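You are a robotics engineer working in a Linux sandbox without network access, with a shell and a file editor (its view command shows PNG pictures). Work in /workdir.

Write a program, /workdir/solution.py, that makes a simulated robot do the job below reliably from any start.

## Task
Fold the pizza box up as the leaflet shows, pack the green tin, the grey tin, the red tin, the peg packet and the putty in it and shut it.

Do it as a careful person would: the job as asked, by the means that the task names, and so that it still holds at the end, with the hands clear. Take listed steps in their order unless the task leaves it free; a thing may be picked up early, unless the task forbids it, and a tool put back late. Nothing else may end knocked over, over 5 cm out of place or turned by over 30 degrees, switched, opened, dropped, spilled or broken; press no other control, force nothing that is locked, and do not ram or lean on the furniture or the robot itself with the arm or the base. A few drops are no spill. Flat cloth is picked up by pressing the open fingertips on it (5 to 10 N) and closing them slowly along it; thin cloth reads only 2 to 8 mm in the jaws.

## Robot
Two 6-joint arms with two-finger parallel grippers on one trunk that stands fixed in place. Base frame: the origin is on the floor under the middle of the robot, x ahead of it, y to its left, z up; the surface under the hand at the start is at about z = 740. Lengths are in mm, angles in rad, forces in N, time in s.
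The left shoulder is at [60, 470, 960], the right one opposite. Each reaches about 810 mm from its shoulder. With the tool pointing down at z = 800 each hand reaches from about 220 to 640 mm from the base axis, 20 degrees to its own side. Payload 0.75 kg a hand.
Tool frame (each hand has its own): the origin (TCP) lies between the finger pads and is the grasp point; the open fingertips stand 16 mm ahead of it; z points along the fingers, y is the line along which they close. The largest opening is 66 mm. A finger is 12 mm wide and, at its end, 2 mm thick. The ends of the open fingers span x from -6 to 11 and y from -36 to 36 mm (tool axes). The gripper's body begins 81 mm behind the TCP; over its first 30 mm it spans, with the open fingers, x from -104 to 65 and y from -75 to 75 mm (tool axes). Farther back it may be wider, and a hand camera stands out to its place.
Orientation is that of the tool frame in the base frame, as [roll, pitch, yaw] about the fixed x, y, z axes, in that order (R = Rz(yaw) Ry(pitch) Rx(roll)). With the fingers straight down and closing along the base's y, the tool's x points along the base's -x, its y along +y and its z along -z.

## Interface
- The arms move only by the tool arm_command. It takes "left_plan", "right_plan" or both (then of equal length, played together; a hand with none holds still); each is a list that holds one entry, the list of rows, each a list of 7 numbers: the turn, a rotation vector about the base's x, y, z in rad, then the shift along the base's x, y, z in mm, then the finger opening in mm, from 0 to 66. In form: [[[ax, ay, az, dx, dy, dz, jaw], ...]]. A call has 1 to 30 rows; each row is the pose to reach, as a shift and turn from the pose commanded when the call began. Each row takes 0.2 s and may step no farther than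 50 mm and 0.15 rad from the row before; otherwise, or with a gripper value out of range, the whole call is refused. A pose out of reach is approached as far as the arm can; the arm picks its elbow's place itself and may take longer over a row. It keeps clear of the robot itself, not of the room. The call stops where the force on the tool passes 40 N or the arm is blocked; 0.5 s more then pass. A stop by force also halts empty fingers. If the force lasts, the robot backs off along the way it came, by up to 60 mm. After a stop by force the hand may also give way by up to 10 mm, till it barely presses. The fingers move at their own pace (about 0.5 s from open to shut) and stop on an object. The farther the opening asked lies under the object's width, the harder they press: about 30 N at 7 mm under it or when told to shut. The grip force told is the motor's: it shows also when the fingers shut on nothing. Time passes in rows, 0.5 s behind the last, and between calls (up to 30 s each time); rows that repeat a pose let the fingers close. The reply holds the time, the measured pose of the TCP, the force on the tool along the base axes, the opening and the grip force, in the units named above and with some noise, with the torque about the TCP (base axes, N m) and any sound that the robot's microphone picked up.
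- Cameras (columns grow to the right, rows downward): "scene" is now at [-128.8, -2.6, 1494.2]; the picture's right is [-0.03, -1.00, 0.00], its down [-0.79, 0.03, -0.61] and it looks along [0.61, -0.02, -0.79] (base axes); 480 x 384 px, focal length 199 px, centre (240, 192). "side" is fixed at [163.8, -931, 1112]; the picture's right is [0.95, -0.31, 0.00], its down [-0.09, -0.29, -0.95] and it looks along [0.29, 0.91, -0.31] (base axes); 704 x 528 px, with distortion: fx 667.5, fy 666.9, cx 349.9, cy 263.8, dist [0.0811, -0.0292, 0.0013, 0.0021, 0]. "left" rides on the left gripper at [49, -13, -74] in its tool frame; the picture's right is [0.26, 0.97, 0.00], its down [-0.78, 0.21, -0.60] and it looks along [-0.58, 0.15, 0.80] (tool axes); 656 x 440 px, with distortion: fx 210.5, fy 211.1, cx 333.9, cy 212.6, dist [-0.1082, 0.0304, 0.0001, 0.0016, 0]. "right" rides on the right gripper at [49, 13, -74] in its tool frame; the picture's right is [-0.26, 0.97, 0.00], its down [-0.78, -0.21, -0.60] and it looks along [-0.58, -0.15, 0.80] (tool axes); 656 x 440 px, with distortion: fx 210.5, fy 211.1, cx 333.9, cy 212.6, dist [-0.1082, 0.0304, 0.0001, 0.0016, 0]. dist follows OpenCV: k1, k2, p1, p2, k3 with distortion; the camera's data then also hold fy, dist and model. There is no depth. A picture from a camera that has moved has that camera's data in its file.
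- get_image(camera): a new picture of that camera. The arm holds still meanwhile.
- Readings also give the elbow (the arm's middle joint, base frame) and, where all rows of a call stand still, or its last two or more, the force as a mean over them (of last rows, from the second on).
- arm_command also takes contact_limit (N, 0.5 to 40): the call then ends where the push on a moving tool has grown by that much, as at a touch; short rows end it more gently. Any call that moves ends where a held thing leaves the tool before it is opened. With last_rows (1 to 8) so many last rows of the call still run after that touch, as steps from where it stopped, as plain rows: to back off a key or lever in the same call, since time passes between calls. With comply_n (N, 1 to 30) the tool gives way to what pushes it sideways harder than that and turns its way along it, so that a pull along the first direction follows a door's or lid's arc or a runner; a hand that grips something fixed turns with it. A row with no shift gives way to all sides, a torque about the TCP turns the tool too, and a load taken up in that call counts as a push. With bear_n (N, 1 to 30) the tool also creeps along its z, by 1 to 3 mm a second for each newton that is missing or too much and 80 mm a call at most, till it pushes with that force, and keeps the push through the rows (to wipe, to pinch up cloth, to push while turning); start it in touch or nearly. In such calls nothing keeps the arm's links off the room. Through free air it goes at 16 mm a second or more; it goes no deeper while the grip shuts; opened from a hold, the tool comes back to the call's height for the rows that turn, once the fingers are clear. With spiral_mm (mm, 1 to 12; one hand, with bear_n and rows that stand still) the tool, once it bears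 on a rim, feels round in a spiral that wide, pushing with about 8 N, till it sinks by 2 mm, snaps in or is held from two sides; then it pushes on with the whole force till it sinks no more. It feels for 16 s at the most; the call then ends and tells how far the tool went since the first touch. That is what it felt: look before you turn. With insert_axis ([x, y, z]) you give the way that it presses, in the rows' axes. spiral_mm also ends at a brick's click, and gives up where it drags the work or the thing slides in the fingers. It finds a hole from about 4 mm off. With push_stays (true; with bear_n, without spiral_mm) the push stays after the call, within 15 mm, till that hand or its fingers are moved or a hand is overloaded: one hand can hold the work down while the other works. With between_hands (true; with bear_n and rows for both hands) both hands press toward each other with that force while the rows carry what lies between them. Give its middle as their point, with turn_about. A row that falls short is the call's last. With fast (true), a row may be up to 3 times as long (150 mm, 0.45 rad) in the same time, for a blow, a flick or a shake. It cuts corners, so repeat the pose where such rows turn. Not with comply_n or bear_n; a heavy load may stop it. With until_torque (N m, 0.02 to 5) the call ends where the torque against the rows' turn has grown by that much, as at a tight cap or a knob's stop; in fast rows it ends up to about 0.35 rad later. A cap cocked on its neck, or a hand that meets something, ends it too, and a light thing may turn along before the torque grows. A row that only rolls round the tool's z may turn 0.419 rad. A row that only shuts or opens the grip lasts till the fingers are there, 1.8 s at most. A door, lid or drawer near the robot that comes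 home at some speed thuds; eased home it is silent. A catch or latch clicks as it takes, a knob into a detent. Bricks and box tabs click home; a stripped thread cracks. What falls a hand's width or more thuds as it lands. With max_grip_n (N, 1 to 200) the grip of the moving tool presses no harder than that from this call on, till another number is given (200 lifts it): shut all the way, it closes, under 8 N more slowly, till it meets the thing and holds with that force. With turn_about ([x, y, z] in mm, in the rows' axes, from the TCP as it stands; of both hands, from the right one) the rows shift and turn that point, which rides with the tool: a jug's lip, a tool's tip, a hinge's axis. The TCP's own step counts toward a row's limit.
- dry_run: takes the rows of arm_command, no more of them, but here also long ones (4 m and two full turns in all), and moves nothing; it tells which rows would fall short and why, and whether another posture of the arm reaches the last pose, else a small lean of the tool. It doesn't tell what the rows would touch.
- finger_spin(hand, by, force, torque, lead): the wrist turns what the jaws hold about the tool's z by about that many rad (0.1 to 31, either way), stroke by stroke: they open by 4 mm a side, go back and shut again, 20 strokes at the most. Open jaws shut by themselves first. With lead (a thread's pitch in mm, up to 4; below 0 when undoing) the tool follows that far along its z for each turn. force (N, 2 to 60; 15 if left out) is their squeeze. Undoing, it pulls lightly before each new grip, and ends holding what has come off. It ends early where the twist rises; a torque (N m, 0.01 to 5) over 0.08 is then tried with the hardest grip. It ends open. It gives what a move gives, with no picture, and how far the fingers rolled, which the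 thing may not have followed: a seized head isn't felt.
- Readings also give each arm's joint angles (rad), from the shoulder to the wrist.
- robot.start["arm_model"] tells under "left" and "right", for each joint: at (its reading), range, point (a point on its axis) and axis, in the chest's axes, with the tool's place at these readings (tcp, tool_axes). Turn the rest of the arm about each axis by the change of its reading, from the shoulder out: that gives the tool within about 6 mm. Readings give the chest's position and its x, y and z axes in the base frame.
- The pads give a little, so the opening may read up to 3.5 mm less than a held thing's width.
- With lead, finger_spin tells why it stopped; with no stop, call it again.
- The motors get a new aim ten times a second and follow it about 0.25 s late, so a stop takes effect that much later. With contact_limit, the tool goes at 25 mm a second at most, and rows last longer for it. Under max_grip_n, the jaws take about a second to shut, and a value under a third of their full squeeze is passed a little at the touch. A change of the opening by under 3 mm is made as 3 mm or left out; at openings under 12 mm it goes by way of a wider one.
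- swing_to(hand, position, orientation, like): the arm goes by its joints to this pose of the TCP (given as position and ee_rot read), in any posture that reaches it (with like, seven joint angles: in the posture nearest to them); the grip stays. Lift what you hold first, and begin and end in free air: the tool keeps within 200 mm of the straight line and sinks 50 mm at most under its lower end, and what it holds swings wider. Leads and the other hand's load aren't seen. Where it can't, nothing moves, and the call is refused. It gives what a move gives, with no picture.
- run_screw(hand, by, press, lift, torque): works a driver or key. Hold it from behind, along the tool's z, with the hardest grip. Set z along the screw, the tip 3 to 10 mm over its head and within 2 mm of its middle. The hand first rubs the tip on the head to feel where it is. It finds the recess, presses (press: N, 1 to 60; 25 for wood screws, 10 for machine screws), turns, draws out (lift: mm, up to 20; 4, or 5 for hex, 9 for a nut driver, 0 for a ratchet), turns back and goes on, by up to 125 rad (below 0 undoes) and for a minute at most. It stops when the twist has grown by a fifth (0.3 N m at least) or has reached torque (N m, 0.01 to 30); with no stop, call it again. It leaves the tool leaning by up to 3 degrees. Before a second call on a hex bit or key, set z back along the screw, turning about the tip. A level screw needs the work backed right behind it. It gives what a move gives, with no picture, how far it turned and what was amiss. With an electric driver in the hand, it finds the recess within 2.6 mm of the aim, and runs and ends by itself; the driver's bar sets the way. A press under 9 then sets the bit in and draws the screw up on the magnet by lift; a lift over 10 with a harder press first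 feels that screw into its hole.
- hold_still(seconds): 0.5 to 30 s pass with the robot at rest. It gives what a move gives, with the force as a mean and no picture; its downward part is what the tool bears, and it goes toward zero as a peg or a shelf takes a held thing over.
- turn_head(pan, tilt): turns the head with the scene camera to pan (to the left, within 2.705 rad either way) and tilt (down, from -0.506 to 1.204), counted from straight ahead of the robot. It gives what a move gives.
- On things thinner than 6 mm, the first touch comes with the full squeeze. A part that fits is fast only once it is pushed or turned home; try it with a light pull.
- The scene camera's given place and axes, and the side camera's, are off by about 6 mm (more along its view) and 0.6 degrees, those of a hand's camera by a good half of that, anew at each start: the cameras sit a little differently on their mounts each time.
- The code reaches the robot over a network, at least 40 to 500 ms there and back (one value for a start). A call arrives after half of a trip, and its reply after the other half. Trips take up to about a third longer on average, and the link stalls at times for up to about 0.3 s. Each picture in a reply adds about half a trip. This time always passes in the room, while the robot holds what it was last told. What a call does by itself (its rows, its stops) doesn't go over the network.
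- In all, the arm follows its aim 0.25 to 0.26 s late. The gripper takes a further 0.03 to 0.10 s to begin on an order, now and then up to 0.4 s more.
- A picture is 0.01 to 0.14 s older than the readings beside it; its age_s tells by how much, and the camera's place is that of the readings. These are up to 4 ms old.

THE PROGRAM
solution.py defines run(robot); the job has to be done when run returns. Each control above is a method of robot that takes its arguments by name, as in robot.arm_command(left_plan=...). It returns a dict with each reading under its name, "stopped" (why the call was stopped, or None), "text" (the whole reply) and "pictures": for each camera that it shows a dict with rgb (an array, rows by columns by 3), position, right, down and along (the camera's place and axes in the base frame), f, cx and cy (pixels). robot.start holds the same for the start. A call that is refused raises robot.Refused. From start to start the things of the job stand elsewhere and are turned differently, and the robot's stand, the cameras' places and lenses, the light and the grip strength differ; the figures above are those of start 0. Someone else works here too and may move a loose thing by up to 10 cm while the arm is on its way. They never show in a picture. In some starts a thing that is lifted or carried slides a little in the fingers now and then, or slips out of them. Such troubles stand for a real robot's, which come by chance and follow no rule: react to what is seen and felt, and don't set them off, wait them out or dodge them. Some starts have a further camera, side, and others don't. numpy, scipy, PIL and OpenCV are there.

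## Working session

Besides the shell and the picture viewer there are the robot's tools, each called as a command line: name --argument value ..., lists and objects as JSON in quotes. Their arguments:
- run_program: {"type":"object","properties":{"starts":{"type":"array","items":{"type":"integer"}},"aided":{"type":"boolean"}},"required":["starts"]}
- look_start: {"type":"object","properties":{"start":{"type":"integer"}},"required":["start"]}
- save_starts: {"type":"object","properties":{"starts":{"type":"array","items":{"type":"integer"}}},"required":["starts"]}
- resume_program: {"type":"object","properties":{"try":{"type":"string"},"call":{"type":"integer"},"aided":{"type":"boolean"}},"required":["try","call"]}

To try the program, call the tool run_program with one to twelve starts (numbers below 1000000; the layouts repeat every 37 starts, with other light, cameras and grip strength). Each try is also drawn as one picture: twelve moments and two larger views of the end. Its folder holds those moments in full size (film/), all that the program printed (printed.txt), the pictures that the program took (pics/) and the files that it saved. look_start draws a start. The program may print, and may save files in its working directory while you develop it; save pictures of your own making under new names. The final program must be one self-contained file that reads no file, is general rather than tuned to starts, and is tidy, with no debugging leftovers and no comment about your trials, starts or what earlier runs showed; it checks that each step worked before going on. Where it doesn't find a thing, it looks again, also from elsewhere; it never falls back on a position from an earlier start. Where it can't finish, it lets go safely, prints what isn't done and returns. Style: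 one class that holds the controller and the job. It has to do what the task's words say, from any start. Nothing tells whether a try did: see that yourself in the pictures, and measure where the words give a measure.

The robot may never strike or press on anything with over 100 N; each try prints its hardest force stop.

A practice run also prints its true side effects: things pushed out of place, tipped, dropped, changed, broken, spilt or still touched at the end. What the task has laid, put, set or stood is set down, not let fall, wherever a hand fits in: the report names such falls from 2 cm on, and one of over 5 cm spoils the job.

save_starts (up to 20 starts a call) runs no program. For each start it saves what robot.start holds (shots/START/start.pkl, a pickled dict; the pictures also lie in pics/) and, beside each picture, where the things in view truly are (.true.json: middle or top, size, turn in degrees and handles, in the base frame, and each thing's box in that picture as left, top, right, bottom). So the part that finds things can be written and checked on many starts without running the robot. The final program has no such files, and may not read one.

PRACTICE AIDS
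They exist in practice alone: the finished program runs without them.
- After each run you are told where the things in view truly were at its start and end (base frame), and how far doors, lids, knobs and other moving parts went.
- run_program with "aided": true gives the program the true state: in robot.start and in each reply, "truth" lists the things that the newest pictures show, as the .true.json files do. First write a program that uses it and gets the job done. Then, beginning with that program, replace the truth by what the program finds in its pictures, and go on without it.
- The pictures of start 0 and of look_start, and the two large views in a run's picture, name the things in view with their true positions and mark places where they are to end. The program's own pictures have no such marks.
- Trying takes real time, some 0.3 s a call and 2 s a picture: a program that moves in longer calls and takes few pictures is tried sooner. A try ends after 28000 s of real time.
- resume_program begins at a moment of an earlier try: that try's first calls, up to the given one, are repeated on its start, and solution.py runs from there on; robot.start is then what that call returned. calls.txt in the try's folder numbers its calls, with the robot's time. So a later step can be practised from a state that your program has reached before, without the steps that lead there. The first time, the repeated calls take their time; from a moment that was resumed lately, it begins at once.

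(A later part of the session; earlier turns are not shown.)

```bash
cd /workdir; cat src/30_vision.py
```

```text
    # ------------------------------------------------------------ seeing
    def make_view(self, name, picture):
        colour = cv2.GaussianBlur(np.asarray(picture["rgb"], np.float32), (0, 0), 0.7)
        total = colour.sum(2)
        tan = (colour[..., 0] - colour[..., 2]) / (total + 20)
        limit = np.where(np.abs(tan) < 0.1, 0.4, 0.12) * np.percentile(total, 90)
        dark = (total < limit).astype(np.uint8)
        dark = cv2.dilate(cv2.morphologyEx(dark, cv2.MORPH_OPEN, np.ones((7, 7))), np.ones((7, 7)))
        left, _, right = np.linalg.svd(np.c_[picture["right"], picture["down"], picture["along"]])
        told = pose(left @ right, picture["position"])
        joints = None
        if name in HANDS:
            joints = self.nominal_joints(name, told @ inverse(camera_mount(name)))
        return SimpleNamespace(
            name=name, colour=colour, shade=shades(colour), tan=tan, dark=dark.astype(np.float32),
            told=told, joints=joints, dist=np.array(picture.get("dist", np.zeros(5)), float),
            lens=np.array([[picture["f"], 0, picture["cx"]],
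                           [0, picture.get("fy", picture["f"]), picture["cy"]], [0, 0, 1]], float))

    def look(self, name):
        return self.make_view(name, self.robot.get_image(camera=name)["pictures"][name])

    def camera(self, view):
        """The calibrated pose of the camera when it took this view."""
        error = self.errors[view.name]
        mount = pose(turn(error[-3:]), error[-6:-3])
        if view.name in HANDS:
            return self.tip_at(view.name, view.joints) @ camera_mount(view.name) @ mount
        return view.told @ mount

    def box(self):
        return on_table(self.place)

    def find_blank(self, views):
        """Match the blank's shape against a plan view of card colour; tell how well it fits."""
        cell = 5.0
        grid = plan_grid((-150, -750), (900, 750), cell, CARD)
        x, y = grid[..., 0], grid[..., 1]
        votes, weights = np.zeros_like(x), np.zeros_like(x)
        for view in views:
            pixels, seen = project(view, self.camera(view), grid)
            seen &= (sample(view.dark, pixels) < 0.5) & (x > STAND_X - 40)
            tan = sample(view.tan, pixels)
            table = seen & (x < 620) & (np.abs(y + 100) < 300)
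            if table.sum() > 500:
                white, card = np.percentile(tan[table], [15, 85])
                weight = seen * (0.3 if view.name in HANDS else 1.0)
                votes += weight * np.clip((tan - white) / max(card - white, 0.08) * 4 - 2.6, -1, 1)
                weights += weight
        plan = (votes / np.maximum(weights, 0.5)).astype(np.float32)
        span = np.arange(-84, 85) * cell
        local = np.stack(np.meshgrid(span, span, indexing="ij"), axis=-1)
        inside = on_blank(local).astype(np.float32)
        shape = 2.5 * inside - 1.5 * cv2.dilate(inside, np.ones((13, 13)))
        best = -np.inf
        for degrees in range(-60, 61, 2):
            spin = cv2.getRotationMatrix2D((84, 84), degrees, 1)
            score = cv2.matchTemplate(plan, cv2.warpAffine(shape, spin, shape.shape), cv2.TM_CCORR)
            if score.max() > best:
                best = score.max()
                i, j = np.unravel_index(score.argmax(), score.shape)
                self.place = np.array([x[i + 84, 0], y[0, j + 84], np.radians(degrees)])
        return best / inside.sum()

    def edges(self, view, reach):
        """Points of the box's outline against the table, and where the view shows them."""
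        camera = inverse(self.box()) @ self.camera(view)
        eye, fold = camera[:3, 3], partial(folded, self.angles, RIM.owners)
        points, normals, tangents = fold(RIM.points), fold(RIM.normals, 0), fold(np.cross(UP, RIM.normals), 0)
        out = unit(np.cross(tangents, points - eye))
        out *= np.sign((out * normals).sum(1, keepdims=True))
        probes = cast(eye, points + out * np.reshape((-3, 0.5, 5), (3, 1, 1)))
        hidden = np.any([within(cast(eye, apply(frame, PANELS[name].outline)), probes)
                         for name, frame in panel_frames(self.angles).items()], axis=0)
        flat = RIM.points + CARD / 2 * UP * np.sign((out * np.cross(normals, tangents)).sum(1, keepdims=True))
        pixels, across, seen = image_normals(view, camera, fold(flat), out, tangents)
        seen &= hidden[0] & ~hidden[1] & ~hidden[2] & (sample(view.dark, pixels) < 0.5)
        pixels, across = pixels[seen], across[seen]
        offsets = np.arange(-reach - 3, reach + 3.01, 0.5)
        line = pixels[:, None] + across[:, None] * offsets[:, None]
        tan = sample(view.tan, line)
        white = np.abs(sample(view.shade[..., 2], line + 3 * across[:, None])) < 0.16
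        strength = (tan[:, :-4] - tan[:, 4:]) * (white & (sample(view.dark, line) < 0.5))[:, 2:-2]
        offset, peak = strongest_step(strength, offsets[2:-2], reach)
        good = peak > 0.03
        return SimpleNamespace(view=view, sought=seen.sum(), owners=RIM.owners[seen][good], flat=flat[seen][good],
                               pixels=(pixels + across * offset[:, None])[good], across=across[good])

    def edge_misfit(self, edges, place, points):
        shown = project(edges.view, inverse(on_table(place)) @ self.camera(edges.view), points)[0]
        return ((shown - edges.pixels) * edges.across).sum(1)

    def fingertip_pixels(self, views):
        """The corners of the two open fingertips, which stay dark in all views of a hand."""
        bright = np.percentile([view.colour.max(2) for view in views], 75, axis=0)
        expected = project(views[0], camera_mount(views[0].name), TIP_CORNERS)[0]
        corners = []
        for (column, row), side in zip((expected - 25).astype(int), (-1, 1)):
            patch = cv2.resize(bright[row:row + 50, column:column + 50], None, fx=4, fy=4,
                               interpolation=cv2.INTER_CUBIC)
            dark = patch < np.percentile(patch, [3, 70]).mean()
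            _, labels, stats, _ = cv2.connectedComponentsWithStats(dark.astype(np.uint8))
            ys, xs = np.nonzero(labels == 1 + stats[1:, cv2.CC_STAT_AREA].argmax())
            k = np.argmin(ys + 0.5 * side * xs)
            corners.append([column + (xs[k] - 1.5) / 4, row + (ys[k] - 2.5) / 4])
        return np.array(corners)

    def calibrate(self, views):
        """Fit the arms' and cameras' errors and the blank's place to the blank's rim in all
        views; return for each camera the number of rim points that fit and their share."""
        names = list(self.errors)
        spread = np.concatenate([ARM_SPREAD if n in HANDS else CAMERA_SPREAD for n in names]
                                + [[200, 200, 1]])
        values = np.concatenate([self.errors[n] for n in names] + [self.place])
        ends = np.cumsum([len(self.errors[n]) for n in names])
        *parts, self.place = np.split(values, ends)
        self.errors = dict(zip(names, parts))
        *slots, place_slots = np.split(np.arange(len(values)), ends)
        slots = dict(zip(names, slots))
        prior = np.r_[np.zeros(ends[-1]), self.place]
        own = {hand: [view for view in views if view.name == hand] for hand in HANDS}
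        corners = {hand: self.fingertip_pixels(own[hand]) for hand in HANDS}

        def tip_misfit(view):
            mount = inverse(self.tip_at(view.name, view.joints)) @ self.camera(view)
            return (project(view, mount, TIP_CORNERS)[0] - corners[view.name]).ravel()

        for reach in (30, 20, 12, 7, 4, 3, 3):
            found = [self.edges(view, max(3, reach / 4) if view.name == "scene" else reach) for view in views]
            terms = [(partial(self.edge_misfit, edges, self.place, edges.flat),
                      np.r_[slots[edges.view.name], place_slots], 1.0, reach / 4) for edges in found]
            terms += [(partial(tip_misfit, own[hand][0]), slots[hand], 8.0, reach) for hand in HANDS]
            descend(values, prior, spread * np.sqrt(3 / reach), terms)
        return [((np.abs(term[0]()) < 1.5).sum() + 20) / (edges.sought + 20)
                for edges, term in zip(found, terms) if edges.view.name in HANDS]

    def survey(self):
        """Find the blank, look at it from several postures and calibrate both arms on it."""
        views = [self.make_view(*item) for item in self.robot.start["pictures"].items()]
        self.find_blank(views)
        for hand in HANDS:
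            self.swing(hand, shifted(self.tip(hand), (0, 0, -30)))
        stations = (  # v of each hand, then u, height, yaw and leans, mirrored for the right hand
            (110, -230, -10, 190, 0, -12, 10), (190, -120, 40, 130, -80, 0, 25),
            (50, -290, 70, 140, -150, 12, 30), (150, -200, 90, 90, -60, -12, 35),
            (30, -300, 20, 100, 40, -18, 8), (180, -130, -20, 120, -30, 18, 15))
        for v_left, v_right, u, height, yaw, lean_u, lean_v in stations:
            goals = {}
            for (hand, s), v in zip(HANDS.items(), (v_left, v_right)):
                position = apply(self.box(), (u, v, height))
                position[0] = max(position[0], STAND_X + 100)
                goal = self.reachable(hand, pose(tool(s * yaw, lean_u, s * lean_v), position))
                goals[hand] = [stop(position, goal[:3, :3], OPEN)] * 2
            self.move(goals, frame=BASE)
            views += [self.look(hand) for hand in HANDS]
        views += self.overlook() + self.look_from(SEARCH_STATIONS[0])
        self.find_blank(views)
        fits = self.calibrate(views)
        self.dbg(f"calibrated {np.round(np.array(fits) * 100).astype(int)}")
        if min(fits) < 0.3:
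            raise Setback("the pictures of the blank disagree")

    def box_top(self):
        return folded(self.angles, RIM.owners, RIM.points)[:, 2].max()

    def look_from(self, station):
        """A view from each hand. A station gives each its x, y, height, yaw and leans."""
        top = self.box_top()
        goals = {}
        for hand, (x, y, height, *angles) in zip(HANDS, station):
            goal = self.reachable(hand, pose(tool(*angles), (x, y, TABLE_Z + max(height, top + 40))))
            goals[hand] = stop(goal[:3, 3], goal[:3, :3], OPEN)
        self.travel(goals, BASE, linger=True)
        return [self.look(hand) for hand in HANDS]

    def overlook(self):
        return self.look_from(BOX_STATION)

    def fit_box(self, views, moved):
        """Fit the box's place and fold angles to the views: roughly by the card-coloured area,
        then by its outline. Return the share of the outline that fits."""
        grid = plan_grid((STAND_X, -420), (LEAFLET_X, 240), 3.0)
        plans = []
        for view in views:
            pixels, seen = project(view, self.camera(view), grid)
            warmth = sample(view.shade[..., 1] - view.shade[..., 2], pixels)
            votes = np.clip((warmth - 0.25) / 0.1, -1, 1) * seen * (sample(view.dark, pixels) < 0.5)
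            plans.append((self.camera(view)[:3, 3] - TABLE_Z * UP, votes))
        prior = np.r_[self.place, list(self.angles.values())]
        spread = np.r_[30, 30, 0.15, [30 if name in moved else 3 if angle else 0.01
                                      for name, angle in self.angles.items()]]
        free = np.flatnonzero(spread > 0.01)

        def area_score(values):
            frame = shifted(on_table(values), -TABLE_Z * UP)
            panels = [apply(frame @ fold, PANELS[name].outline)
                      for name, fold in panel_frames(dict(zip(PANELS, values[3:]))).items()]
            return (sum(covered(votes, grid, [cast(eye, panel) for panel in panels]) for eye, votes in plans)
                    - 4 * (((values - prior) / spread) ** 2).sum())

        def misfit(edges):
            return self.edge_misfit(edges, values, folded(dict(zip(PANELS, values[3:])), edges.owners, edges.flat))

        steps = np.diag(spread)[[0, 1, 2] + [3 + list(PANELS).index(name) for name in moved]]
        values = climb(area_score, prior.copy(), steps, (0.3, 1, 0.3, 0.1, 0.1))[0]
        for reach in (12, 7, 4, 3):
            self.place, self.angles = values[:3].copy(), dict(zip(PANELS, values[3:]))
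            found = [self.edges(view, reach) for view in views]
            descend(values, prior, spread / 3, [(partial(misfit, edges), free, 1.0, reach / 3) for edges in found])
        self.place, self.angles = values[:3].copy(), dict(zip(PANELS, values[3:]))
        return sum((np.abs(misfit(edges)) < 1.5).sum() for edges in found) / (sum(edges.sought for edges in found) + 10)

    def locate(self, *moved):
        """Measure the box's place and folds; the named creases may be far from what is expected."""
        if self.fit_box(self.overlook(), moved) < 0.4:
            raise Setback("the box doesn't look as it should")

    def spot(self, name, view, low, high, bonus=0.0):
        """The place within these bounds that looks most like the thing, and how much so (0 to 1)."""
        thing, cell = THINGS[name], 1.25
        grid = plan_grid(np.subtract(low, 50), np.add(high, 50), cell, thing.size[2] - 5 * (not thing.round))
        eye = self.camera(view)[:3, 3]
        pixels, seen = project(view, self.camera(view), grid)
        seen &= unit(eye - grid)[..., 2] > 0.55
        like = sample(likeness(view, name), pixels) * seen
        light, red, blue = (sample(view.shade[..., k], pixels) for k in range(3))
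        if thing.round:
            plain = np.abs(light - cv2.GaussianBlur(light, (0, 0), 1.5)) < 0.08
            score = 1.7 * ring_mean(like * plain, cell, -1, 11) * roundness(light, cell, 12.8, 17)
        else:
            like = cv2.morphologyEx(like, cv2.MORPH_CLOSE, np.ones((9, 9)))
            score = ring_mean(like, cell, -1, 21) - 3 * ring_mean(like, cell, 42, 50)
        score -= 1.5 * ring_mean((blue - red > 0.4) & (light > -1.5) & (like < 0.5), cell, 35, 50)
        rank = (score + bonus * (np.linalg.norm(grid - grid.mean((0, 1)), axis=2) < 20))[40:-40, 40:-40]
        best = np.add(np.unravel_index(rank.argmax(), rank.shape), 40)
        place = np.r_[grid[tuple(best)][:2], 0.0]

        def filled(values):
            top = top_face(name, values)
            corners = cast(eye - TABLE_Z * UP, np.r_[top, top * (1, 1, 0)], grid[0, 0, 2] - TABLE_Z)
            return covered(votes, grid[near], [cv2.convexHull(corners.astype(np.float32))[:, 0]])
        if not thing.round:
            near = tuple(slice(k - 40, k + 41) for k in best)
            votes = (like - 0.45 * seen * (light > -1.7))[near]
            place = max((climb(filled, place + (0, 0, yaw), np.diag([1, 1, 0.06]), (4, 2, 1, 0.4))
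                         for yaw in (0, 1, 2)), key=lambda fit: fit[1])[0]
        return place, score[tuple(best)]

    def find(self, *names):
        """Find these things, from further stations where one isn't seen."""
        scores = dict.fromkeys(names, 0.45)
        for station in SEARCH_STATIONS:
            for view, name in product(self.look_from(station), [name for name in names if scores[name] < 0.75]):
                place, score = self.spot(name, view, (STAND_X + 20, -500), (760, 360))
                if score > scores[name]:
                    self.things[name], scores[name] = place, score
            if min(scores.values()) >= 0.75:
                break
        for name in names:
            if scores[name] == 0.45:
                self.things.pop(name, None)
                raise Setback(f"the {name} is nowhere to be seen")
            self.dbg(f"spot {name} {self.things[name]} {scores[name]:.2f}", thing=name)

    def glance(self, hand, name, expected):
        """Look for a thing with the hand above it; tell whether it lies about as expected."""
        place, score = self.spot(name, self.look(hand), expected[:2] - 110, expected[:2] + 110, 0.2)
        place[2] = expected[2] + (not THINGS[name].round) * ((place[2] - expected[2] + np.pi / 2) % np.pi - np.pi / 2)
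        self.things[name] = place
        self.dbg(f"glance {place} {score:.2f}", thing=name)
        if score < 0.4:
            self.find(name)
        return score >= 0.4 and np.all(np.abs(place - expected) < (8, 8, 0.25))
```

```bash
cd /workdir; cat src/35_things.py
```

```text
    # ------------------------------------------------------------ getting about
    def here(self, hand):
        """The hand's last waypoint in the box frame."""
        return carried(inverse(self.box()), self.last_stop(hand))

    def raised(self, hand, height):
        """The hand's last waypoint without its push and at least this high."""
        now = self.here(hand)
        return stop([*now.pose[:2, 3], max(height, now.pose[2, 3])], now.pose[:3, :3], now.jaw)

    def eased(self, hand, waypoint):
        """The waypoint, leant as far as the arm needs to reach it."""
        leant = inverse(self.box()) @ self.reachable(hand, self.box() @ waypoint.pose, 0)
        return stop(leant[:3, 3], leant[:3, :3], waypoint.jaw, waypoint.push)

    def travel(self, goals, frame=None, linger=False):
        """Go up, over the box and down to a waypoint for each hand."""
        height, paths = max(90, self.box_top() + 30), {}
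        for hand, goal in goals.items():
            if frame is not None:
                goal = carried(inverse(self.box()) @ frame, goal)
            above = stop([*goal.pose[:2, 3], max(height, goal.pose[2, 3])], goal.pose[:3, :3], goal.jaw)
            paths[hand] = [self.eased(hand, self.raised(hand, height)), self.eased(hand, above)]
            paths[hand] += [goal] * (1 + linger)
        self.move(paths)

    def hold_down(self, hand, spot, rotation, brace=(0, 0), force=27.0):
        """From just above it, press the box on the table with the shut fingers."""
        self.move({hand: [stop([*spot, CARD - 0.8], rotation, finger=UP),
                          stop([*spot, CARD - 0.8], rotation, 0, [*brace, -force], UP)]}, 25)

    def let_up(self, hand):
        now = self.here(hand)
        self.move({hand: [self.raised(hand, 0), self.raised(hand, now.pose[2, 3] + 8)]}, 40)

    def gap(self, hand):
        return self.reply[hand + "_finger_gap"]

    def let_go(self):
        """Set down what is carried, release what is pinched and draw both hands back."""
        for hand in HANDS:
            self.move({hand: [self.raised(hand, 0)]}, 40)
            now = self.here(hand)
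            if self.gap(hand) > now.jaw + 14:
                self.move({hand: [stop([*now.pose[:2, 3], 9], now.pose[:3, :3])]}, 40)
            if self.gap(hand) > now.jaw + 0.8:
                self.grip(hand, min(self.gap(hand) + 20, OPEN))
        paths = {}
        for hand in HANDS:
            now = self.here(hand)
            back = -now.pose[:3, 2] if now.pose[2, 3] > WALL_H + 10 else UP
            paths[hand] = [stop(now.pose[:3, 3] + 60 * back, now.pose[:3, :3], now.jaw)]
        self.move(paths, 60)

    # ------------------------------------------------------------ carrying things
    def obstacles(self, name, place):
        """Points that a hand must keep clear of when it takes or sets the thing at this place."""
        rim = folded(self.angles, RIM.owners, RIM.points)[::2]
        y, height = (grid.ravel() for grid in np.mgrid[-480:420:20, 0:320:20])
        leaflet = max(LEAFLET_X, place[0] + 35) + LEAFLET_SLOPE * height
        return np.vstack([apply(self.box(), rim[rim[:, 2] > 10]), np.c_[leaflet, y, TABLE_Z + height]]
                         + [top_face(other, self.things[other]) + TABLE_Z * UP
                            for other in self.things if other != name])

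    def awkwardness(self, hand, target, jaw, obstacles, load=None):
        """A cost for how near a pose is to the arm's limits and to the obstacles."""
        slack = self.slack(hand, target)
        room = clearance(target, jaw, obstacles, load) if slack > 0 else 0
        return 100 * max(0, 0.15 - slack) + 150 / room if room > 2.5 else np.inf

    def plan_carry(self, name, targets):
        """The best hand, grip and end pose. A target holds x, y, turn, height and a cost."""
        thing, start = THINGS[name], on_table(self.things[name])
        around, grips = self.obstacles(name, self.things[name]), {}
        turns = product(range(0, 360, 15), [0]) if thing.round else product(range(0, 360, 90), (-10, 0, 10))
        for hand, (yaw, tilt), lean in product(HANDS, turns, range(-40, 41, 5)):
            position = (-10 * sin(lean), 0, 4.5 + TIP_HALF * abs(sin(lean)) + 0.3 * abs(tilt))
            hold = pose(turn_deg(UP, yaw)) @ pose(turn_deg((1, 0, 0), tilt) @ tool(0, lean), position)
            width = thing.size[0 if yaw % 180 else 1]
            cost = (abs(lean) + 1.5 * abs(tilt) + 2.5 * (width - thing.size[1])
                    + self.awkwardness(hand, start @ hold, min(width + 20, OPEN), around))
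            if cost < grips.get((hand, width, lean, tilt), (np.inf,))[0]:
                grips[hand, width, lean, tilt] = cost, hold, self.joints_for(hand, start @ hold)[5]
        around, best = self.obstacles(name, WORK_PLACE), SimpleNamespace(cost=np.inf)
        pairs = sorted((grips[key][0] + target[4], key, target) for key, target in product(grips, targets))
        for least, key, (*place, level, _) in pairs:
            if least + 12 > best.cost:
                break
            hand, width, (_, hold, roll) = *key[:2], grips[key]
            end = shifted(on_table(place) @ hold, (level - 1) * UP)
            cost = least + self.awkwardness(hand, end, width + 14, around, thing.size)
            if cost < best.cost:
                cost += 2 * abs(self.joints_for(hand, end)[5] - roll)
            if cost < best.cost:
                best = SimpleNamespace(cost=cost, hand=hand, hold=hold, width=width, end=end,
                                       place=np.array(place), lean=key[2:])
        if best.cost == np.inf:
            raise Setback(f"no hand gets at the {name}")
        self.dbg(f"plan {name} {self.things[name]} {best.hand} lean {best.lean} w {best.width} to {best.place} cost {best.cost:.0f}")
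        return best

    def approach(self, name, targets):
        """Bring a hand over the thing, following it until it lies where it was last seen."""
        for _ in range(5):
            plan, expected = self.plan_carry(name, targets), self.things[name]
            hover = shifted(on_table(expected) @ plan.hold, 42 * UP)
            goals = {hand: stop((340, 330 * s - 60, TABLE_Z + 220), tool(0, 0, 10 * s), OPEN)
                     for hand, s in HANDS.items()}
            goals[plan.hand] = stop(hover[:3, 3], hover[:3, :3], OPEN)
            self.travel(goals, BASE, linger=True)
            if self.glance(plan.hand, name, expected):
                return plan
        raise Setback(f"the {name} isn't where it seemed to be")

    def way_over(self, name, plan, start):
        """Waypoints that carry the thing as low as the obstacles allow."""
        around = self.obstacles(name, start[:3, 3])
        poses = list(map(self.between(plan.hand, start, plan.end)[0], np.linspace(0, 1, 14)))
        lifts = [next((lift for lift in range(15, 160, 8) if clearance(
            shifted(frame, lift * UP), plan.width, around, THINGS[name].size) > 10), 160) for frame in poses]
        lifts = [min(max(lifts[:k + 2]), max(lifts[max(k - 1, 0):])) for k in range(len(lifts))]
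        return [stop(frame[:3, 3] + lift * UP, frame[:3, :3]) for frame, lift in zip(poses, lifts)]

    def carry(self, name, targets):
        """Take the thing to the best of the targets, set it down and see where it lies."""
        plan = self.approach(name, targets)
        hand, start = plan.hand, on_table(self.things.pop(name)) @ plan.hold
        self.move({hand: [stop(start[:3, 3] + lift * UP, start[:3, :3], min(plan.width + 20, OPEN))
                          for lift in (26, 0)]}, 70, BASE)
        if abs(self.grip(hand, 0) + 1.5 - plan.width) > 4.5:
            self.dbg("missed", hand)
            raise Setback(f"the fingers missed the {name}")
        self.dbg("took", hand)
        self.move({hand: self.way_over(name, plan, start)}, 110, BASE)
        if self.gap(hand) < plan.width - 8:
            raise Setback(f"the {name} slipped from the fingers")
        position, rotation = plan.end[:3, 3], plan.end[:3, :3]
        self.move({hand: [stop(position, rotation)]}, 50, BASE)
        self.dbg("set", hand)
        self.grip(hand, min(plan.width + 14, OPEN))
        self.move({hand: [stop(position + 35 * UP, rotation, min(plan.width + 14, OPEN))]
                   + [stop(position + 65 * UP, rotation, OPEN)] * 2}, 90, BASE)
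        self.glance(hand, name, plan.place)

    def vacant(self, name, spot):
        return all(np.hypot(*(place[:2] - spot)) > (THINGS[name].size[0] + THINGS[other].size[0]) / 2 + 12
                   for other, place in self.things.items() if other != name)

    def in_way(self, name, place, margin=8.0):
        """Whether the blank or a finger will need the room that the thing takes at this place."""
        outline = top_face(name, place)
        points = outline + margin * unit(outline - outline.mean(0))
        local = [apply(inverse(on_table(stage)), points) for stage in np.linspace(self.place, WORK_PLACE, 9)[1:]]
        u, v, _ = local[-1].T
        fingers = (np.abs(u) < 176) & (np.abs(v + 31) < 27) | (np.abs(u) < 40) & (v > 0) & (v < 330)
        return fingers.any() or on_blank(np.array(local)).any()

    def in_box(self, name, place, margin=0.0):
        """Whether the thing at this place lies in the box, clear of where wings and flap go."""
        u, v, _ = apply(inverse(self.box()), top_face(name, place)).T
        return max(np.abs(u).max(), np.abs(v + 6).max()) < 79 - margin

    def remoteness(self, spot):
        """By how much a spot lies beyond the reach of an upright hand."""
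        return max(0, min(np.hypot(*(arm.shoulder[:2] - spot)) for arm in self.arms.values()) - 585)

    def parking(self, name, cost=0.0):
        """Targets beside the blank, the cheaper the nearer they are to the thing and to an arm."""
        yaws = np.arange(0, 360, 30) if THINGS[name].round else np.r_[60:121:15, 240:301:15]
        return [(*spot, yaw, 0.0, cost + 0.4 * self.remoteness(spot) + 0.05 * np.hypot(*(self.things[name][:2] - spot)))
                for spot in PARKING if self.vacant(name, spot)
                for yaw in np.radians(yaws) if not self.in_way(name, (*spot, yaw), 14)]

    def slots(self, name):
        """Targets in the box: the tins belong in a row at the front, the packets behind them."""
        homes, targets = TIN_HOMES if THINGS[name].round else BLOCK_HOMES, []
        for u, v in product(range(-54, 55, 18), range(-64, 45, 12)):
            spot, cost = apply(self.box(), (u, v, 0))[:2], 1.5 * np.linalg.norm(homes - (u, v), axis=1).min()
            if self.vacant(name, spot):
                targets += [(*spot, yaw, CARD, cost) for yaw in self.place[2] + np.radians(np.arange(0, 360, 30))
                            if self.in_box(name, (*spot, yaw), 6)]
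        return targets

    def make_room(self):
        """Move the things aside that lie where the blank is to be folded."""
        for _ in range(4):
            self.find(*THINGS)
            blocking = [name for name in THINGS if self.in_way(name, self.things[name])]
            if not blocking:
                return
            for name in sorted(blocking, key=lambda name: -abs(self.things[name][1])):
                self.carry(name, self.parking(name))
        raise Setback("things still lie in the way")

    def pack(self, name):
        """Put a thing in the box; one that lies far off may first be set down nearer."""
        if name not in self.things:
            self.find(name)
        for detour in (60, 120, 300, 300):
            place = self.things[name]
            if self.in_box(name, place):
                return
            self.carry(name, self.slots(name) + self.parking(name, detour - 0.5 * self.remoteness(place[:2])))
        raise Setback(f"the {name} isn't in the box")
```

```bash
cd /workdir; head -c 29000 src/40_job.py
```

```text
    # ------------------------------------------------------------ folding
    def drag_blank(self, goal):
        """Slide the blank under two fingertips. The wrists lean outward, so that they don't jam."""
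        paths = {}
        for hand, spot in zip(HANDS, ((0, 70, 2), (60, -205, 2))):
            track = [apply(on_table(place), spot) for place in np.linspace(self.place, goal, 6)]
            lean = turn_deg(np.cross(UP, track[0] - self.arms[hand].shoulder), 22) @ tool()
            push = 3.5 * unit(track[-1] - track[0]) - 5.5 * UP
            paths[hand] = [stop(point, self.reachable(hand, pose(lean, point))[:3, :3], 0, force, UP)
                           for point, force in [(track[0] + 8 * UP, 0 * UP), (track[0], -4 * UP)]
                           + [(point, push) for point in track]]
        self.travel({hand: path[0] for hand, path in paths.items()}, BASE)
        self.move(paths, 45, BASE)

    def drag_box(self, goal):
        """Slide the box by its front wall."""
        self.travel({"left": stop((0, EAR_V, 14), tool(), 30)})
        self.grip("left", 0)
        self.check_pinch("left", "front wall")
        self.move({"left": [carried(on_table(goal), stop((0, EAR_V, 14), tool(), 0, -UP))]}, 45, BASE)
        self.grip("left", 30)

    def straighten(self, shift=15.0, degrees=5.0, goal=WORK_PLACE):
        """Slide the box to its working place, unless it is within these bounds of it."""
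        for patience in (1, 1, 1.2, 1.4, 1.6, 2):
            error = (goal - self.place) / patience
            if np.hypot(*error[:2]) < shift and abs(error[2]) < np.radians(degrees):
                return
            (self.drag_box if self.angles["inner"] > 70 else self.drag_blank)(goal)
            self.place = self.place + 0.9 * (goal - self.place)
            self.dbg("dragged", "left", "right")
            self.move({hand: [self.raised(hand, 0), self.raised(hand, 20)] for hand in HANDS}, 50)
            self.locate()
        raise Setback("the box doesn't slide into place")

    def begin_fold(self, *creases):
        self.straighten()
        self.loose = creases

    def check_fold(self, name, least):
        """Look at the box, and make sure that a crease stays folded by at least this angle."""
        self.locate(*self.loose)
        if self.angles[name] < least:
            raise Setback(f"the {name} stands at only {self.angles[name]:.0f} degrees")

    def check_pinch(self, hand, name):
        self.dbg("pinch " + name, hand)
        if not 0.8 < self.gap(hand) < 12:
            raise Setback(f"the {name} isn't between the fingers")

    def on_flap(self, crease, out, radius, angle, rotation, jaw=0.0, inward=0.0, onward=0.0, sink=0.0):
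        """The outer fingertip on an arc about a crease, pushing toward the crease and along the arc."""
        radial, along = cos(angle) * out + sin(angle) * UP, cos(angle) * UP - sin(angle) * out
        return stop(crease + radius * radial - sink * UP, rotation, jaw,
                    onward * along - inward * radial, out)

    def pry_up(self, hand, name, arc, width, inward, onward):
        """Press a fingertip against the edge of a panel that lies flat and lift it by friction,
        so far that it no longer springs back to the table."""
        for firm in (1, 1.1, 1.25) if self.angles[name] < 8 else ():
            self.move({hand: [arc(width + 9, 0, 0, -2), arc(width, 0, 2, -2.5), arc(width, 0, 7, -2.5)]}, 20)
            self.move({hand: [arc(width - 1, angle, firm * inward * a, onward * b) for angle, a, b in (
                (0, 1, -0.1), (10, 1, 0.75), (20, 0.95, 1), (31, 0.9, 1))]}, 45)
            self.dbg("lifted", "right", "left")
            held = np.hypot(*self.lag(hand)[:2]) < 14
            self.move({hand: [arc(width - 1, 24, inward / 2, onward / 3), arc(width - 1, 14, 2, -1)] * int(held)
                       + [arc(width + 7, 14 if held else 36), arc(width + 11, 14), arc(width + 9, 0, sink=-4)]}, 60)
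            if held:
                return

    def fold_side(self, s):
        out = np.array([s, 0.0, 0.0])
        crease = np.array([s * SIDE_U, -20.0, 0.0])
        holder, lifter = tool(-90, -10 * s, 28), turn_deg(UP, -8 * s) @ tool(90, 6 * s, -32)
        spot = (-25 * s, 28)

        def arc(radius, angle, inward=0.0, onward=0.0, sink=1.0, jaw=OPEN):
            return self.on_flap(crease, out, radius, angle, lifter, jaw, inward, onward, sink)

        name = "far side" if s > 0 else "near side"
        self.begin_fold(name)
        self.travel({"left": stop([*spot, 10], holder, finger=UP), "right": arc(62, 0, sink=-8)})
        self.hold_down("left", spot, holder, (6 * s, 0), 26)
        self.pry_up("right", name, arc, 53, 19, 9.5)
        self.move({"right": [arc(62, 0, 0, -2), arc(53, 0, 1, -2), arc(53, 0, 6, -2)]}, 20)
        self.move({"right": [arc(53, a, n, 3, sink=9) for a, n in ((20, 7), (32, 6), (45, 5), (60, 3), (75, 1))]}, 40)
        self.dbg("75", "right")
        self.move({"right": [arc(43, a, 0, f, jaw=36) for a, f in ((90, 3), (110, 3), (130, 3), (139, 7))]}, 40)
        self.robot.hold_still(seconds=15)
        self.dbg("135", "left", "right")
        self.move({"right": [arc(43, a, jaw=36) for a in (135, 110, 85, 72)] + [arc(85, 80, jaw=36)]}, 50)
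        self.angles[name] = 84
        self.let_up("left")
        self.check_fold(name, 76)

    def fold_ear(self, s, hand):
        e, other = HANDS[hand], "left" if hand == "right" else "right"
        side = "far" if s > 0 else "near"
        name = f"{side} {'front' if e > 0 else 'back'} ear"
        holder, spot = tool(0, 0, -20), (0, -75)

        def at(angle, jaw, height=36):
            spin = turn_deg(UP, s * e * angle)
            crease = (s * (SIDE_U + 33 * cos(self.angles[side + " side"])), e * EAR_V, height)
            return stop(crease + spin @ (0, e * 36, 0), spin @ tool(-90 * s * e), jaw)
        self.begin_fold(name)
        if e < 0:
            self.travel({hand: at(-15, 50), other: stop((0, EAR_V, 14), tool(), 36)})
            self.grip(other, 0)
            self.move({other: [stop((0, EAR_V, 14), tool(), 0, (0, 0, -15))]})
        else:
            self.travel({hand: at(-15, 50), other: stop([*spot, 10], holder, finger=UP)})
            self.hold_down(other, spot, holder, force=20)
        self.grip(hand, 0)
        self.check_pinch(hand, name)
        self.move({hand: [at(angle, 0) for angle in range(0, 151, 15)]}, 80)
        self.check_pinch(hand, name)
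        self.robot.hold_still(seconds=8)
        self.move({hand: [at(angle, 0) for angle in (130, 110, 90)] + [at(88, 24), at(88, 24, 80)]}, 80)
        self.angles[name] = 85
        if e < 0:
            self.move({other: [self.raised(other, 0)]})
            self.grip(other, 36)
        self.let_up(other)
        self.check_fold(name, 50)

    def fold_front(self):
        out = np.array([0.0, 1.0, 0.0])
        foot, top = np.array([5.0, WALL_V, 0]), np.array([5.0, EAR_V, WALL_H + CARD / 2])
        holder, spot = tool(0, -5, -38), (-25, -40)

        def arc(radius, angle, inward=0.0, onward=0.0, sink=0.5, lean=35):
            return self.on_flap(foot, out, radius, angle, tool(0, 0, lean), 40, inward, onward, sink)

        def over(angle, lean, jaw, onward, radius=45):
            return self.on_flap(top, out, radius, 90 + angle, tool(0, 0, lean), jaw, 0, onward)
        self.begin_fold("front")
        self.travel({"right": stop([*spot, 10], holder, finger=UP), "left": arc(120, 0, sink=-9, lean=8)})
        self.hold_down("right", spot, holder, (0, 2), 26)
        self.pry_up("left", "front", partial(arc, lean=8), 110, 12, 4)
        self.move({"left": [arc(119, 0, 0, -1, 0.5, 8), arc(110, 0, 2, -1.5, 0.5, 8), arc(110, 0, 5, -1.5, 0.5, 8)]}, 20)
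        self.dbg("under", "left")
        self.move({"left": [arc(109, 3, 5, 0.5, 0, 25), arc(108, 9, 5, 1, 0, 35)] + [arc(r, a, n, f, 1, lean) for r, a, n, f, lean in (
            (107, 20, 5, 2.5, 35), (106, 33, 4, 3.5, 33), (106, 45, 3, 2.5, 30), (106, 60, 2, 2, 28), (104, 75, 1, 2, 26), (103, 88, 0, 2, 26))]}, 50)
        self.dbg("90", "left")
        self.move({"left": [arc(r, a, lean=35) for r, a in ((107, 70), (110, 50), (112, 32), (125, 28))]}, 70)
        self.dbg("rest", "left")

        def held(wall, inner, jaw=0.0, reach=35):
            along = [cos(angle) * out + sin(angle) * UP for angle in (wall, inner)]
            return stop(foot + CARD / 2 * UP + WALL_H * along[0] + reach * along[1], tool(0, 0, 90 - inner), jaw)
        self.move({"left": [held(35, 44, 50, 72), held(35, 44, 50)]}, 60)
        self.grip("left", 0)
        self.check_pinch("left", "inner wall")
        self.move({"left": [held(45, inner) for inner in (65, 85, 102)]}, 60)
        self.dbg("creased", "left")
        self.move({"left": [held(wall, 102) for wall in (60, 75, 89)]}, 50)
        self.dbg("up", "left")
        for a, f in ((15, 1), (35, 3), (60, 5), (85, 5)):
            self.move({"left": [over(a, a / 5, 30, f, 33)]}, 40)
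            self.dbg("over %d" % a, "left")

        def pliers(v, w, jaw, lean, down):
            return stop((5, v, w), tool(0, 0, lean), jaw, (0, -1.5 * (jaw > 50), -down), -out)
        self.move({"left": [over(85, 17, 0, 5, 33), pliers(58, 57, 0, -7, 5), pliers(58, 57, 64, -7, 5)]}, 30)
        self.dbg("open", "left")
        self.move({"left": [pliers(v, w, jaw, -6, 5) for v, w, jaw in ((59, 45, 60), (64, 34, 52), (68, 27, 42))]
                   + [stop((5, 86, 14), tool(0, 0, -4), 39, (0, 0, -4))]}, 30)
        self.dbg("pliers", "left")
        self.sounds = []
        self.grip("left", 0)
        for lean in (-7, -12, -16):
            self.dbg("squeezed", "left")
            if self.sounds.count("click") < 2:
                self.move({"left": [stop((5, 92, 13), tool(0, 0, lean), 0, (0, 0, -4))]}, 30)
        self.grip("left", 30)
        self.move({"left": [stop((5, EAR_V, w), tool(), 34) for w in (15, 80)]}, 60)
        self.let_up("right")
        self.angles.update(front=90, top=80, inner=100)
        self.check_fold("front", 80)

    def lock_front(self):
        def press(height, force=0.0):
            return stop((0, EAR_V - 1, height), tool(-90), OPEN, (0, 0, -force))
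        self.travel({"left": press(WALL_H + 10)})
        self.move({"left": [press(WALL_H + 2), press(WALL_H + 2, 27)]}, 30)
        self.robot.hold_still(seconds=6)
        self.dbg("pressed", "left")
        self.let_up("left")
        self.angles.update(top=90, inner=90)
        if "click" not in self.sounds:
            raise Setback("the tabs haven't clicked home")

    def on_panel(self, name, point, rotation, jaw=0.0, push=(0, 0, 0), **angles):
        """A waypoint given on the flat blank, carried along with a panel as it is folded."""
        return carried(panel_frames({**self.angles, **angles})[name], stop(point, rotation, jaw, push))

    def raise_back(self):
        def on_wall(tilt, jaw=0.0):
            tip = about(turn_deg((-1, 0, 0), tilt), np.array([0, WALL_V, 0]))
            return carried(tip, stop((0, EAR_V, 14), tool(), jaw))

        def on_end(back, lean, jaw=0.0, depth=28):
            held = self.on_panel("flap", (0, depth - FLAP_END_V, CARD / 2), DOWN, back=back, lid=0, flap=0)
            return stop(held.pose[:3, 3], tool(0, 0, -lean), jaw)
        self.begin_fold("back", "lid")
        self.travel({"left": on_wall(0, 36), "right": on_end(12, 60, OPEN, -45)})
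        self.grip("left", 0)
        for tilt in (6, 10, 14):
            self.move({"left": [on_wall(tilt)]}, 30)
            self.dbg("tilted", "left")
        self.move({"right": [on_end(14, 60, OPEN)]}, 80)
        self.dbg("round", "right")
        self.grip("right", 14)
        self.move({"left": [on_wall(0)]}, 30)
        self.grip("left", 36)
        self.dbg("down", "left", "right")
        holder, spot = tool(-90, 0, 25), (0, -35)
        self.travel({"left": stop([*spot, 10], holder, finger=UP)})
        self.hold_down("left", spot, holder)
        self.move({"right": [on_end(26, 62, 14)]}, 60)
        self.grip("right", 0)
        self.check_pinch("right", "flap")
        for back in (40, 55, 70, 88):
            self.move({"right": [on_end(back - 7, 97 - back), on_end(back, 90 - back)]}, 80)
            self.dbg("up", "right")
        self.robot.hold_still(seconds=8)
        self.move({"right": [on_end(back, 90 - back) for back in range(82, 51, -6)]}, 80)
        self.grip("right", 50)
        self.move({"right": [on_end(52, 38, 50, -20)]}, 80)
        self.angles.update(back=29, lid=-3, flap=-1)
        self.let_up("left")
        self.check_fold("back", 20)

    def hold_floor(self, waiting):
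        """Press the floor down with the left hand, while the right one goes to a waypoint."""
        holder, spot = tool(-90, 0, 25), (0, -35)
        self.travel({"left": stop([*spot, 10], holder, finger=UP), "right": waiting})
        self.hold_down("left", spot, holder)

    def fold_wing(self, s):
        name = "far wing" if s > 0 else "near wing"
        rotation = turn_deg(UP, 4 + 18 * s) @ tool(90 + 90 * s, 0, -90)

        def pinch(angle, jaw=0.0, v=-297):
            return self.on_panel(name, (s * (WING_U + 39.5), v, CARD / 2), rotation, jaw,
                                 (0, -2 * (jaw == 0), 0), **{name: angle})
        self.begin_fold(name, "back", "flap")
        start = self.angles[name]
        end = 158 if start < 70 else np.clip(158 + (92 - start) / SPRING_BACK, 158, 170)
        self.hold_floor(pinch(start, OPEN, -400))
        self.move({"right": [pinch(start, OPEN)]})
        self.grip("right", 0)
        self.check_pinch("right", name)
        self.move({"right": [pinch(angle) for angle in np.linspace(start, end, 14)]}, 70)
        self.dbg("turned", "right")
        self.robot.hold_still(seconds=10)
        self.move({"right": [pinch(angle) for angle in (135, 120, 105, 90)]}, 70)
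        self.grip("right", 24)
        self.move({"right": [pinch(90, 24, -400)]})
        self.angles[name] = 89
        self.let_up("left")
        self.check_fold(name, 88.5 if start < 70 else 86)

    def fold_flap(self):
        def pinch(flap, jaw=0.0, depth=27):
            return self.on_panel("flap", (0, depth - FLAP_END_V, CARD / 2), tool(0, 0, -90), jaw, flap=flap)
        self.begin_fold("flap", "back")
        self.hold_floor(pinch(0, OPEN, -30))
        self.move({"right": [pinch(0, OPEN)]})
        self.grip("right", 0)
        self.check_pinch("right", "flap")
        self.move({"right": [pinch(flap) for flap in range(0, 121, 12)]}, 70)
        self.dbg("turned", "right")
        self.robot.hold_still(seconds=8)
        self.move({"right": [pinch(flap) for flap in (105, 90, 72)]}, 70)
        self.grip("right", 40)
        self.move({"right": [pinch(72, 40, -40)]})
        self.angles["flap"] = 70
        self.let_up("left")
        self.check_fold("flap", 45)

    def shut(self):
        def behind(back, lid, reach, lean, jaw=0.0, force=0.0, gap=0.0):
            touch = self.on_panel("lid", (0, -TOP_V - reach, -gap), DOWN, 0, (0, 0, force), back=back, lid=lid)
            return stop(touch.pose[:3, 3], tool(0, 0, -lean), jaw, touch.push, (0, 1, 0))

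        def tuck(lid, flap, force=0.0):
            touch = self.on_panel("flap", (0, -FLAP_V - 26, 0), DOWN, 0, (0, 0, force), back=90, lid=lid, flap=flap)
            return stop(touch.pose[:3, 3], tool(0, 0, 50), 0, touch.push)

        def hook(v, w, force=0.0, jaw=20):
            return stop((0, v, w), tool(0, 0, 45), jaw, (0, 0, -force), (0, -1, 0))
        self.locate()
        self.begin_fold("lid")
        back, lid = self.angles["back"], self.angles["lid"]
        self.travel({"left": hook(81, 62, jaw=36), "right": behind(back, lid, 215, 60, gap=20)})
        self.move({"left": [hook(82, 50, 0, 36), hook(84.5, 49, 2), hook(84.5, 49, 7)]}, 30)
        self.move({"right": [behind(back, lid, 165, 60, gap=20)]}, 80)
        self.move({"right": [behind(*args) for args in (
            (40, 0, 165, 62), (55, 0, 160, 62), (70, 0, 130, 58), (86, 0, 58, 50, OPEN, 1), (90, 15, 58, 45, OPEN, 5), (90, 30, 58, 38, OPEN, 5),
            (90, 45, 58, 34, OPEN, 5), (90, 56, 58, 33, OPEN, 4))]}, 50)
        self.dbg("up", "left", "right")
        self.move({"left": [hook(84.5, 50, 0, 24), hook(90, 62, 0, 24), hook(128, 70, 0, 0), hook(122, 135, 0, 0)]}, 60)
        self.dbg("left away", "right")
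        self.move({"right": [behind(90, 67, 58, 33, OPEN, 2)]}, 30)
        self.dbg("down", "right")
        for args in ((67, 60), (67, 75, 1), (67, 95, 2), (67, 118, 4)):
            self.move({"left": [tuck(*args)]}, 40)
            self.dbg("tuck", "left", "right")
        for lid, flap in ((74, 114), (81, 108)):
            self.move({"left": [tuck(lid, flap, 4)], "right": [behind(90, lid, 58, 31, OPEN, 8)]}, 30)
            self.dbg("in", "left", "right")
        self.move({"left": [stop((0, 130, 80), tool(0, 0, 50))]}, 40)
        self.dbg("left away", "right")
        self.move({"right": [behind(90, 91, 58, 30, OPEN, 12)]}, 30)
        self.dbg("home", "right")
        self.robot.hold_still(seconds=10)
        self.dbg("home", "right")
        self.let_up("right")
        self.move({"right": [self.raised("right", 130)]})
        self.dbg("free", "right")
        self.angles.update(back=88, lid=93, flap=87)
        self.check_fold("lid", 85)

    # ------------------------------------------------------------ the job
    def lay_out(self):
        self.make_room()
        self.locate()
        self.straighten(8, 2)
        self.make_room()

    def steps(self):
        steps = [("finding the blank", self.survey), ("laying the blank out", self.lay_out)]
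        sides = (("far", 1), ("near", -1))
        steps += [(f"the {side} side", partial(self.fold_side, s)) for side, s in sides]
        steps += [(f"the {side} front ear", partial(self.fold_ear, s, "left")) for side, s in sides]
        steps += [("the front wall", self.fold_front), ("locking the front wall", self.lock_front)]
        steps += [(f"the {side} back ear", partial(self.fold_ear, s, "right")) for side, s in sides]
        steps += [("the back wall", self.raise_back)]
        steps += [(f"the {side} wing", partial(self.fold_wing, s)) for side, s in sides]
        steps += [("the flap", self.fold_flap)]
        steps += [(f"packing the {name}", partial(self.pack, name)) for name in THINGS]
        return steps + [("shutting the lid", self.shut)]

    def attempt(self, title, step, tries=3):
        for retry in range(tries):
            try:
                if retry and step != self.survey:
                    self.locate(*self.loose)
                self.loose = ()
                for arm in self.arms.values():
                    arm.most_push = MOST_PUSH
                step()
                return True
            except (Setback, self.robot.Refused) as trouble:
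                print(f"Trouble with {title}: {trouble}")
                with suppress(Setback, self.robot.Refused):
                    self.let_go()
        return False

    def run(self):
        steps = self.steps()
        while steps and self.attempt(*steps[0]):
            steps.pop(0)
        print("Not done: " + ", ".join(title for title, _ in steps) if steps else "The box is packed and shut.")
```

```bash
cd /workdir; tail -c +29001 src/40_job.py; cat src/90_main.py; cat dev/stub.py; cat s; cat o
```

```text
def run(robot):
    PizzaBoxJob(robot).run()
import sys
open('/workdir/solution.py','w').write("import sys; sys.path.insert(0,'/workdir/dev')\nfrom devkit import *\ndef exp(j):\n"+''.join('    '+l for l in sys.stdin)+"def run(robot): harness(robot,exp)\n")
#!/bin/bash
/workdir/o $1 | grep -E "^==.*runs|Trouble|FAILED|FINISHED|Error|^real|CHEAT|!!" | cut -c1-150
#!/bin/bash
n=${1:-$(ls /workdir/runs | tail -1 | cut -d_ -f1)}
for d in /workdir/runs/${n}*; do echo "== $d"; cat $d/out.txt; done
```

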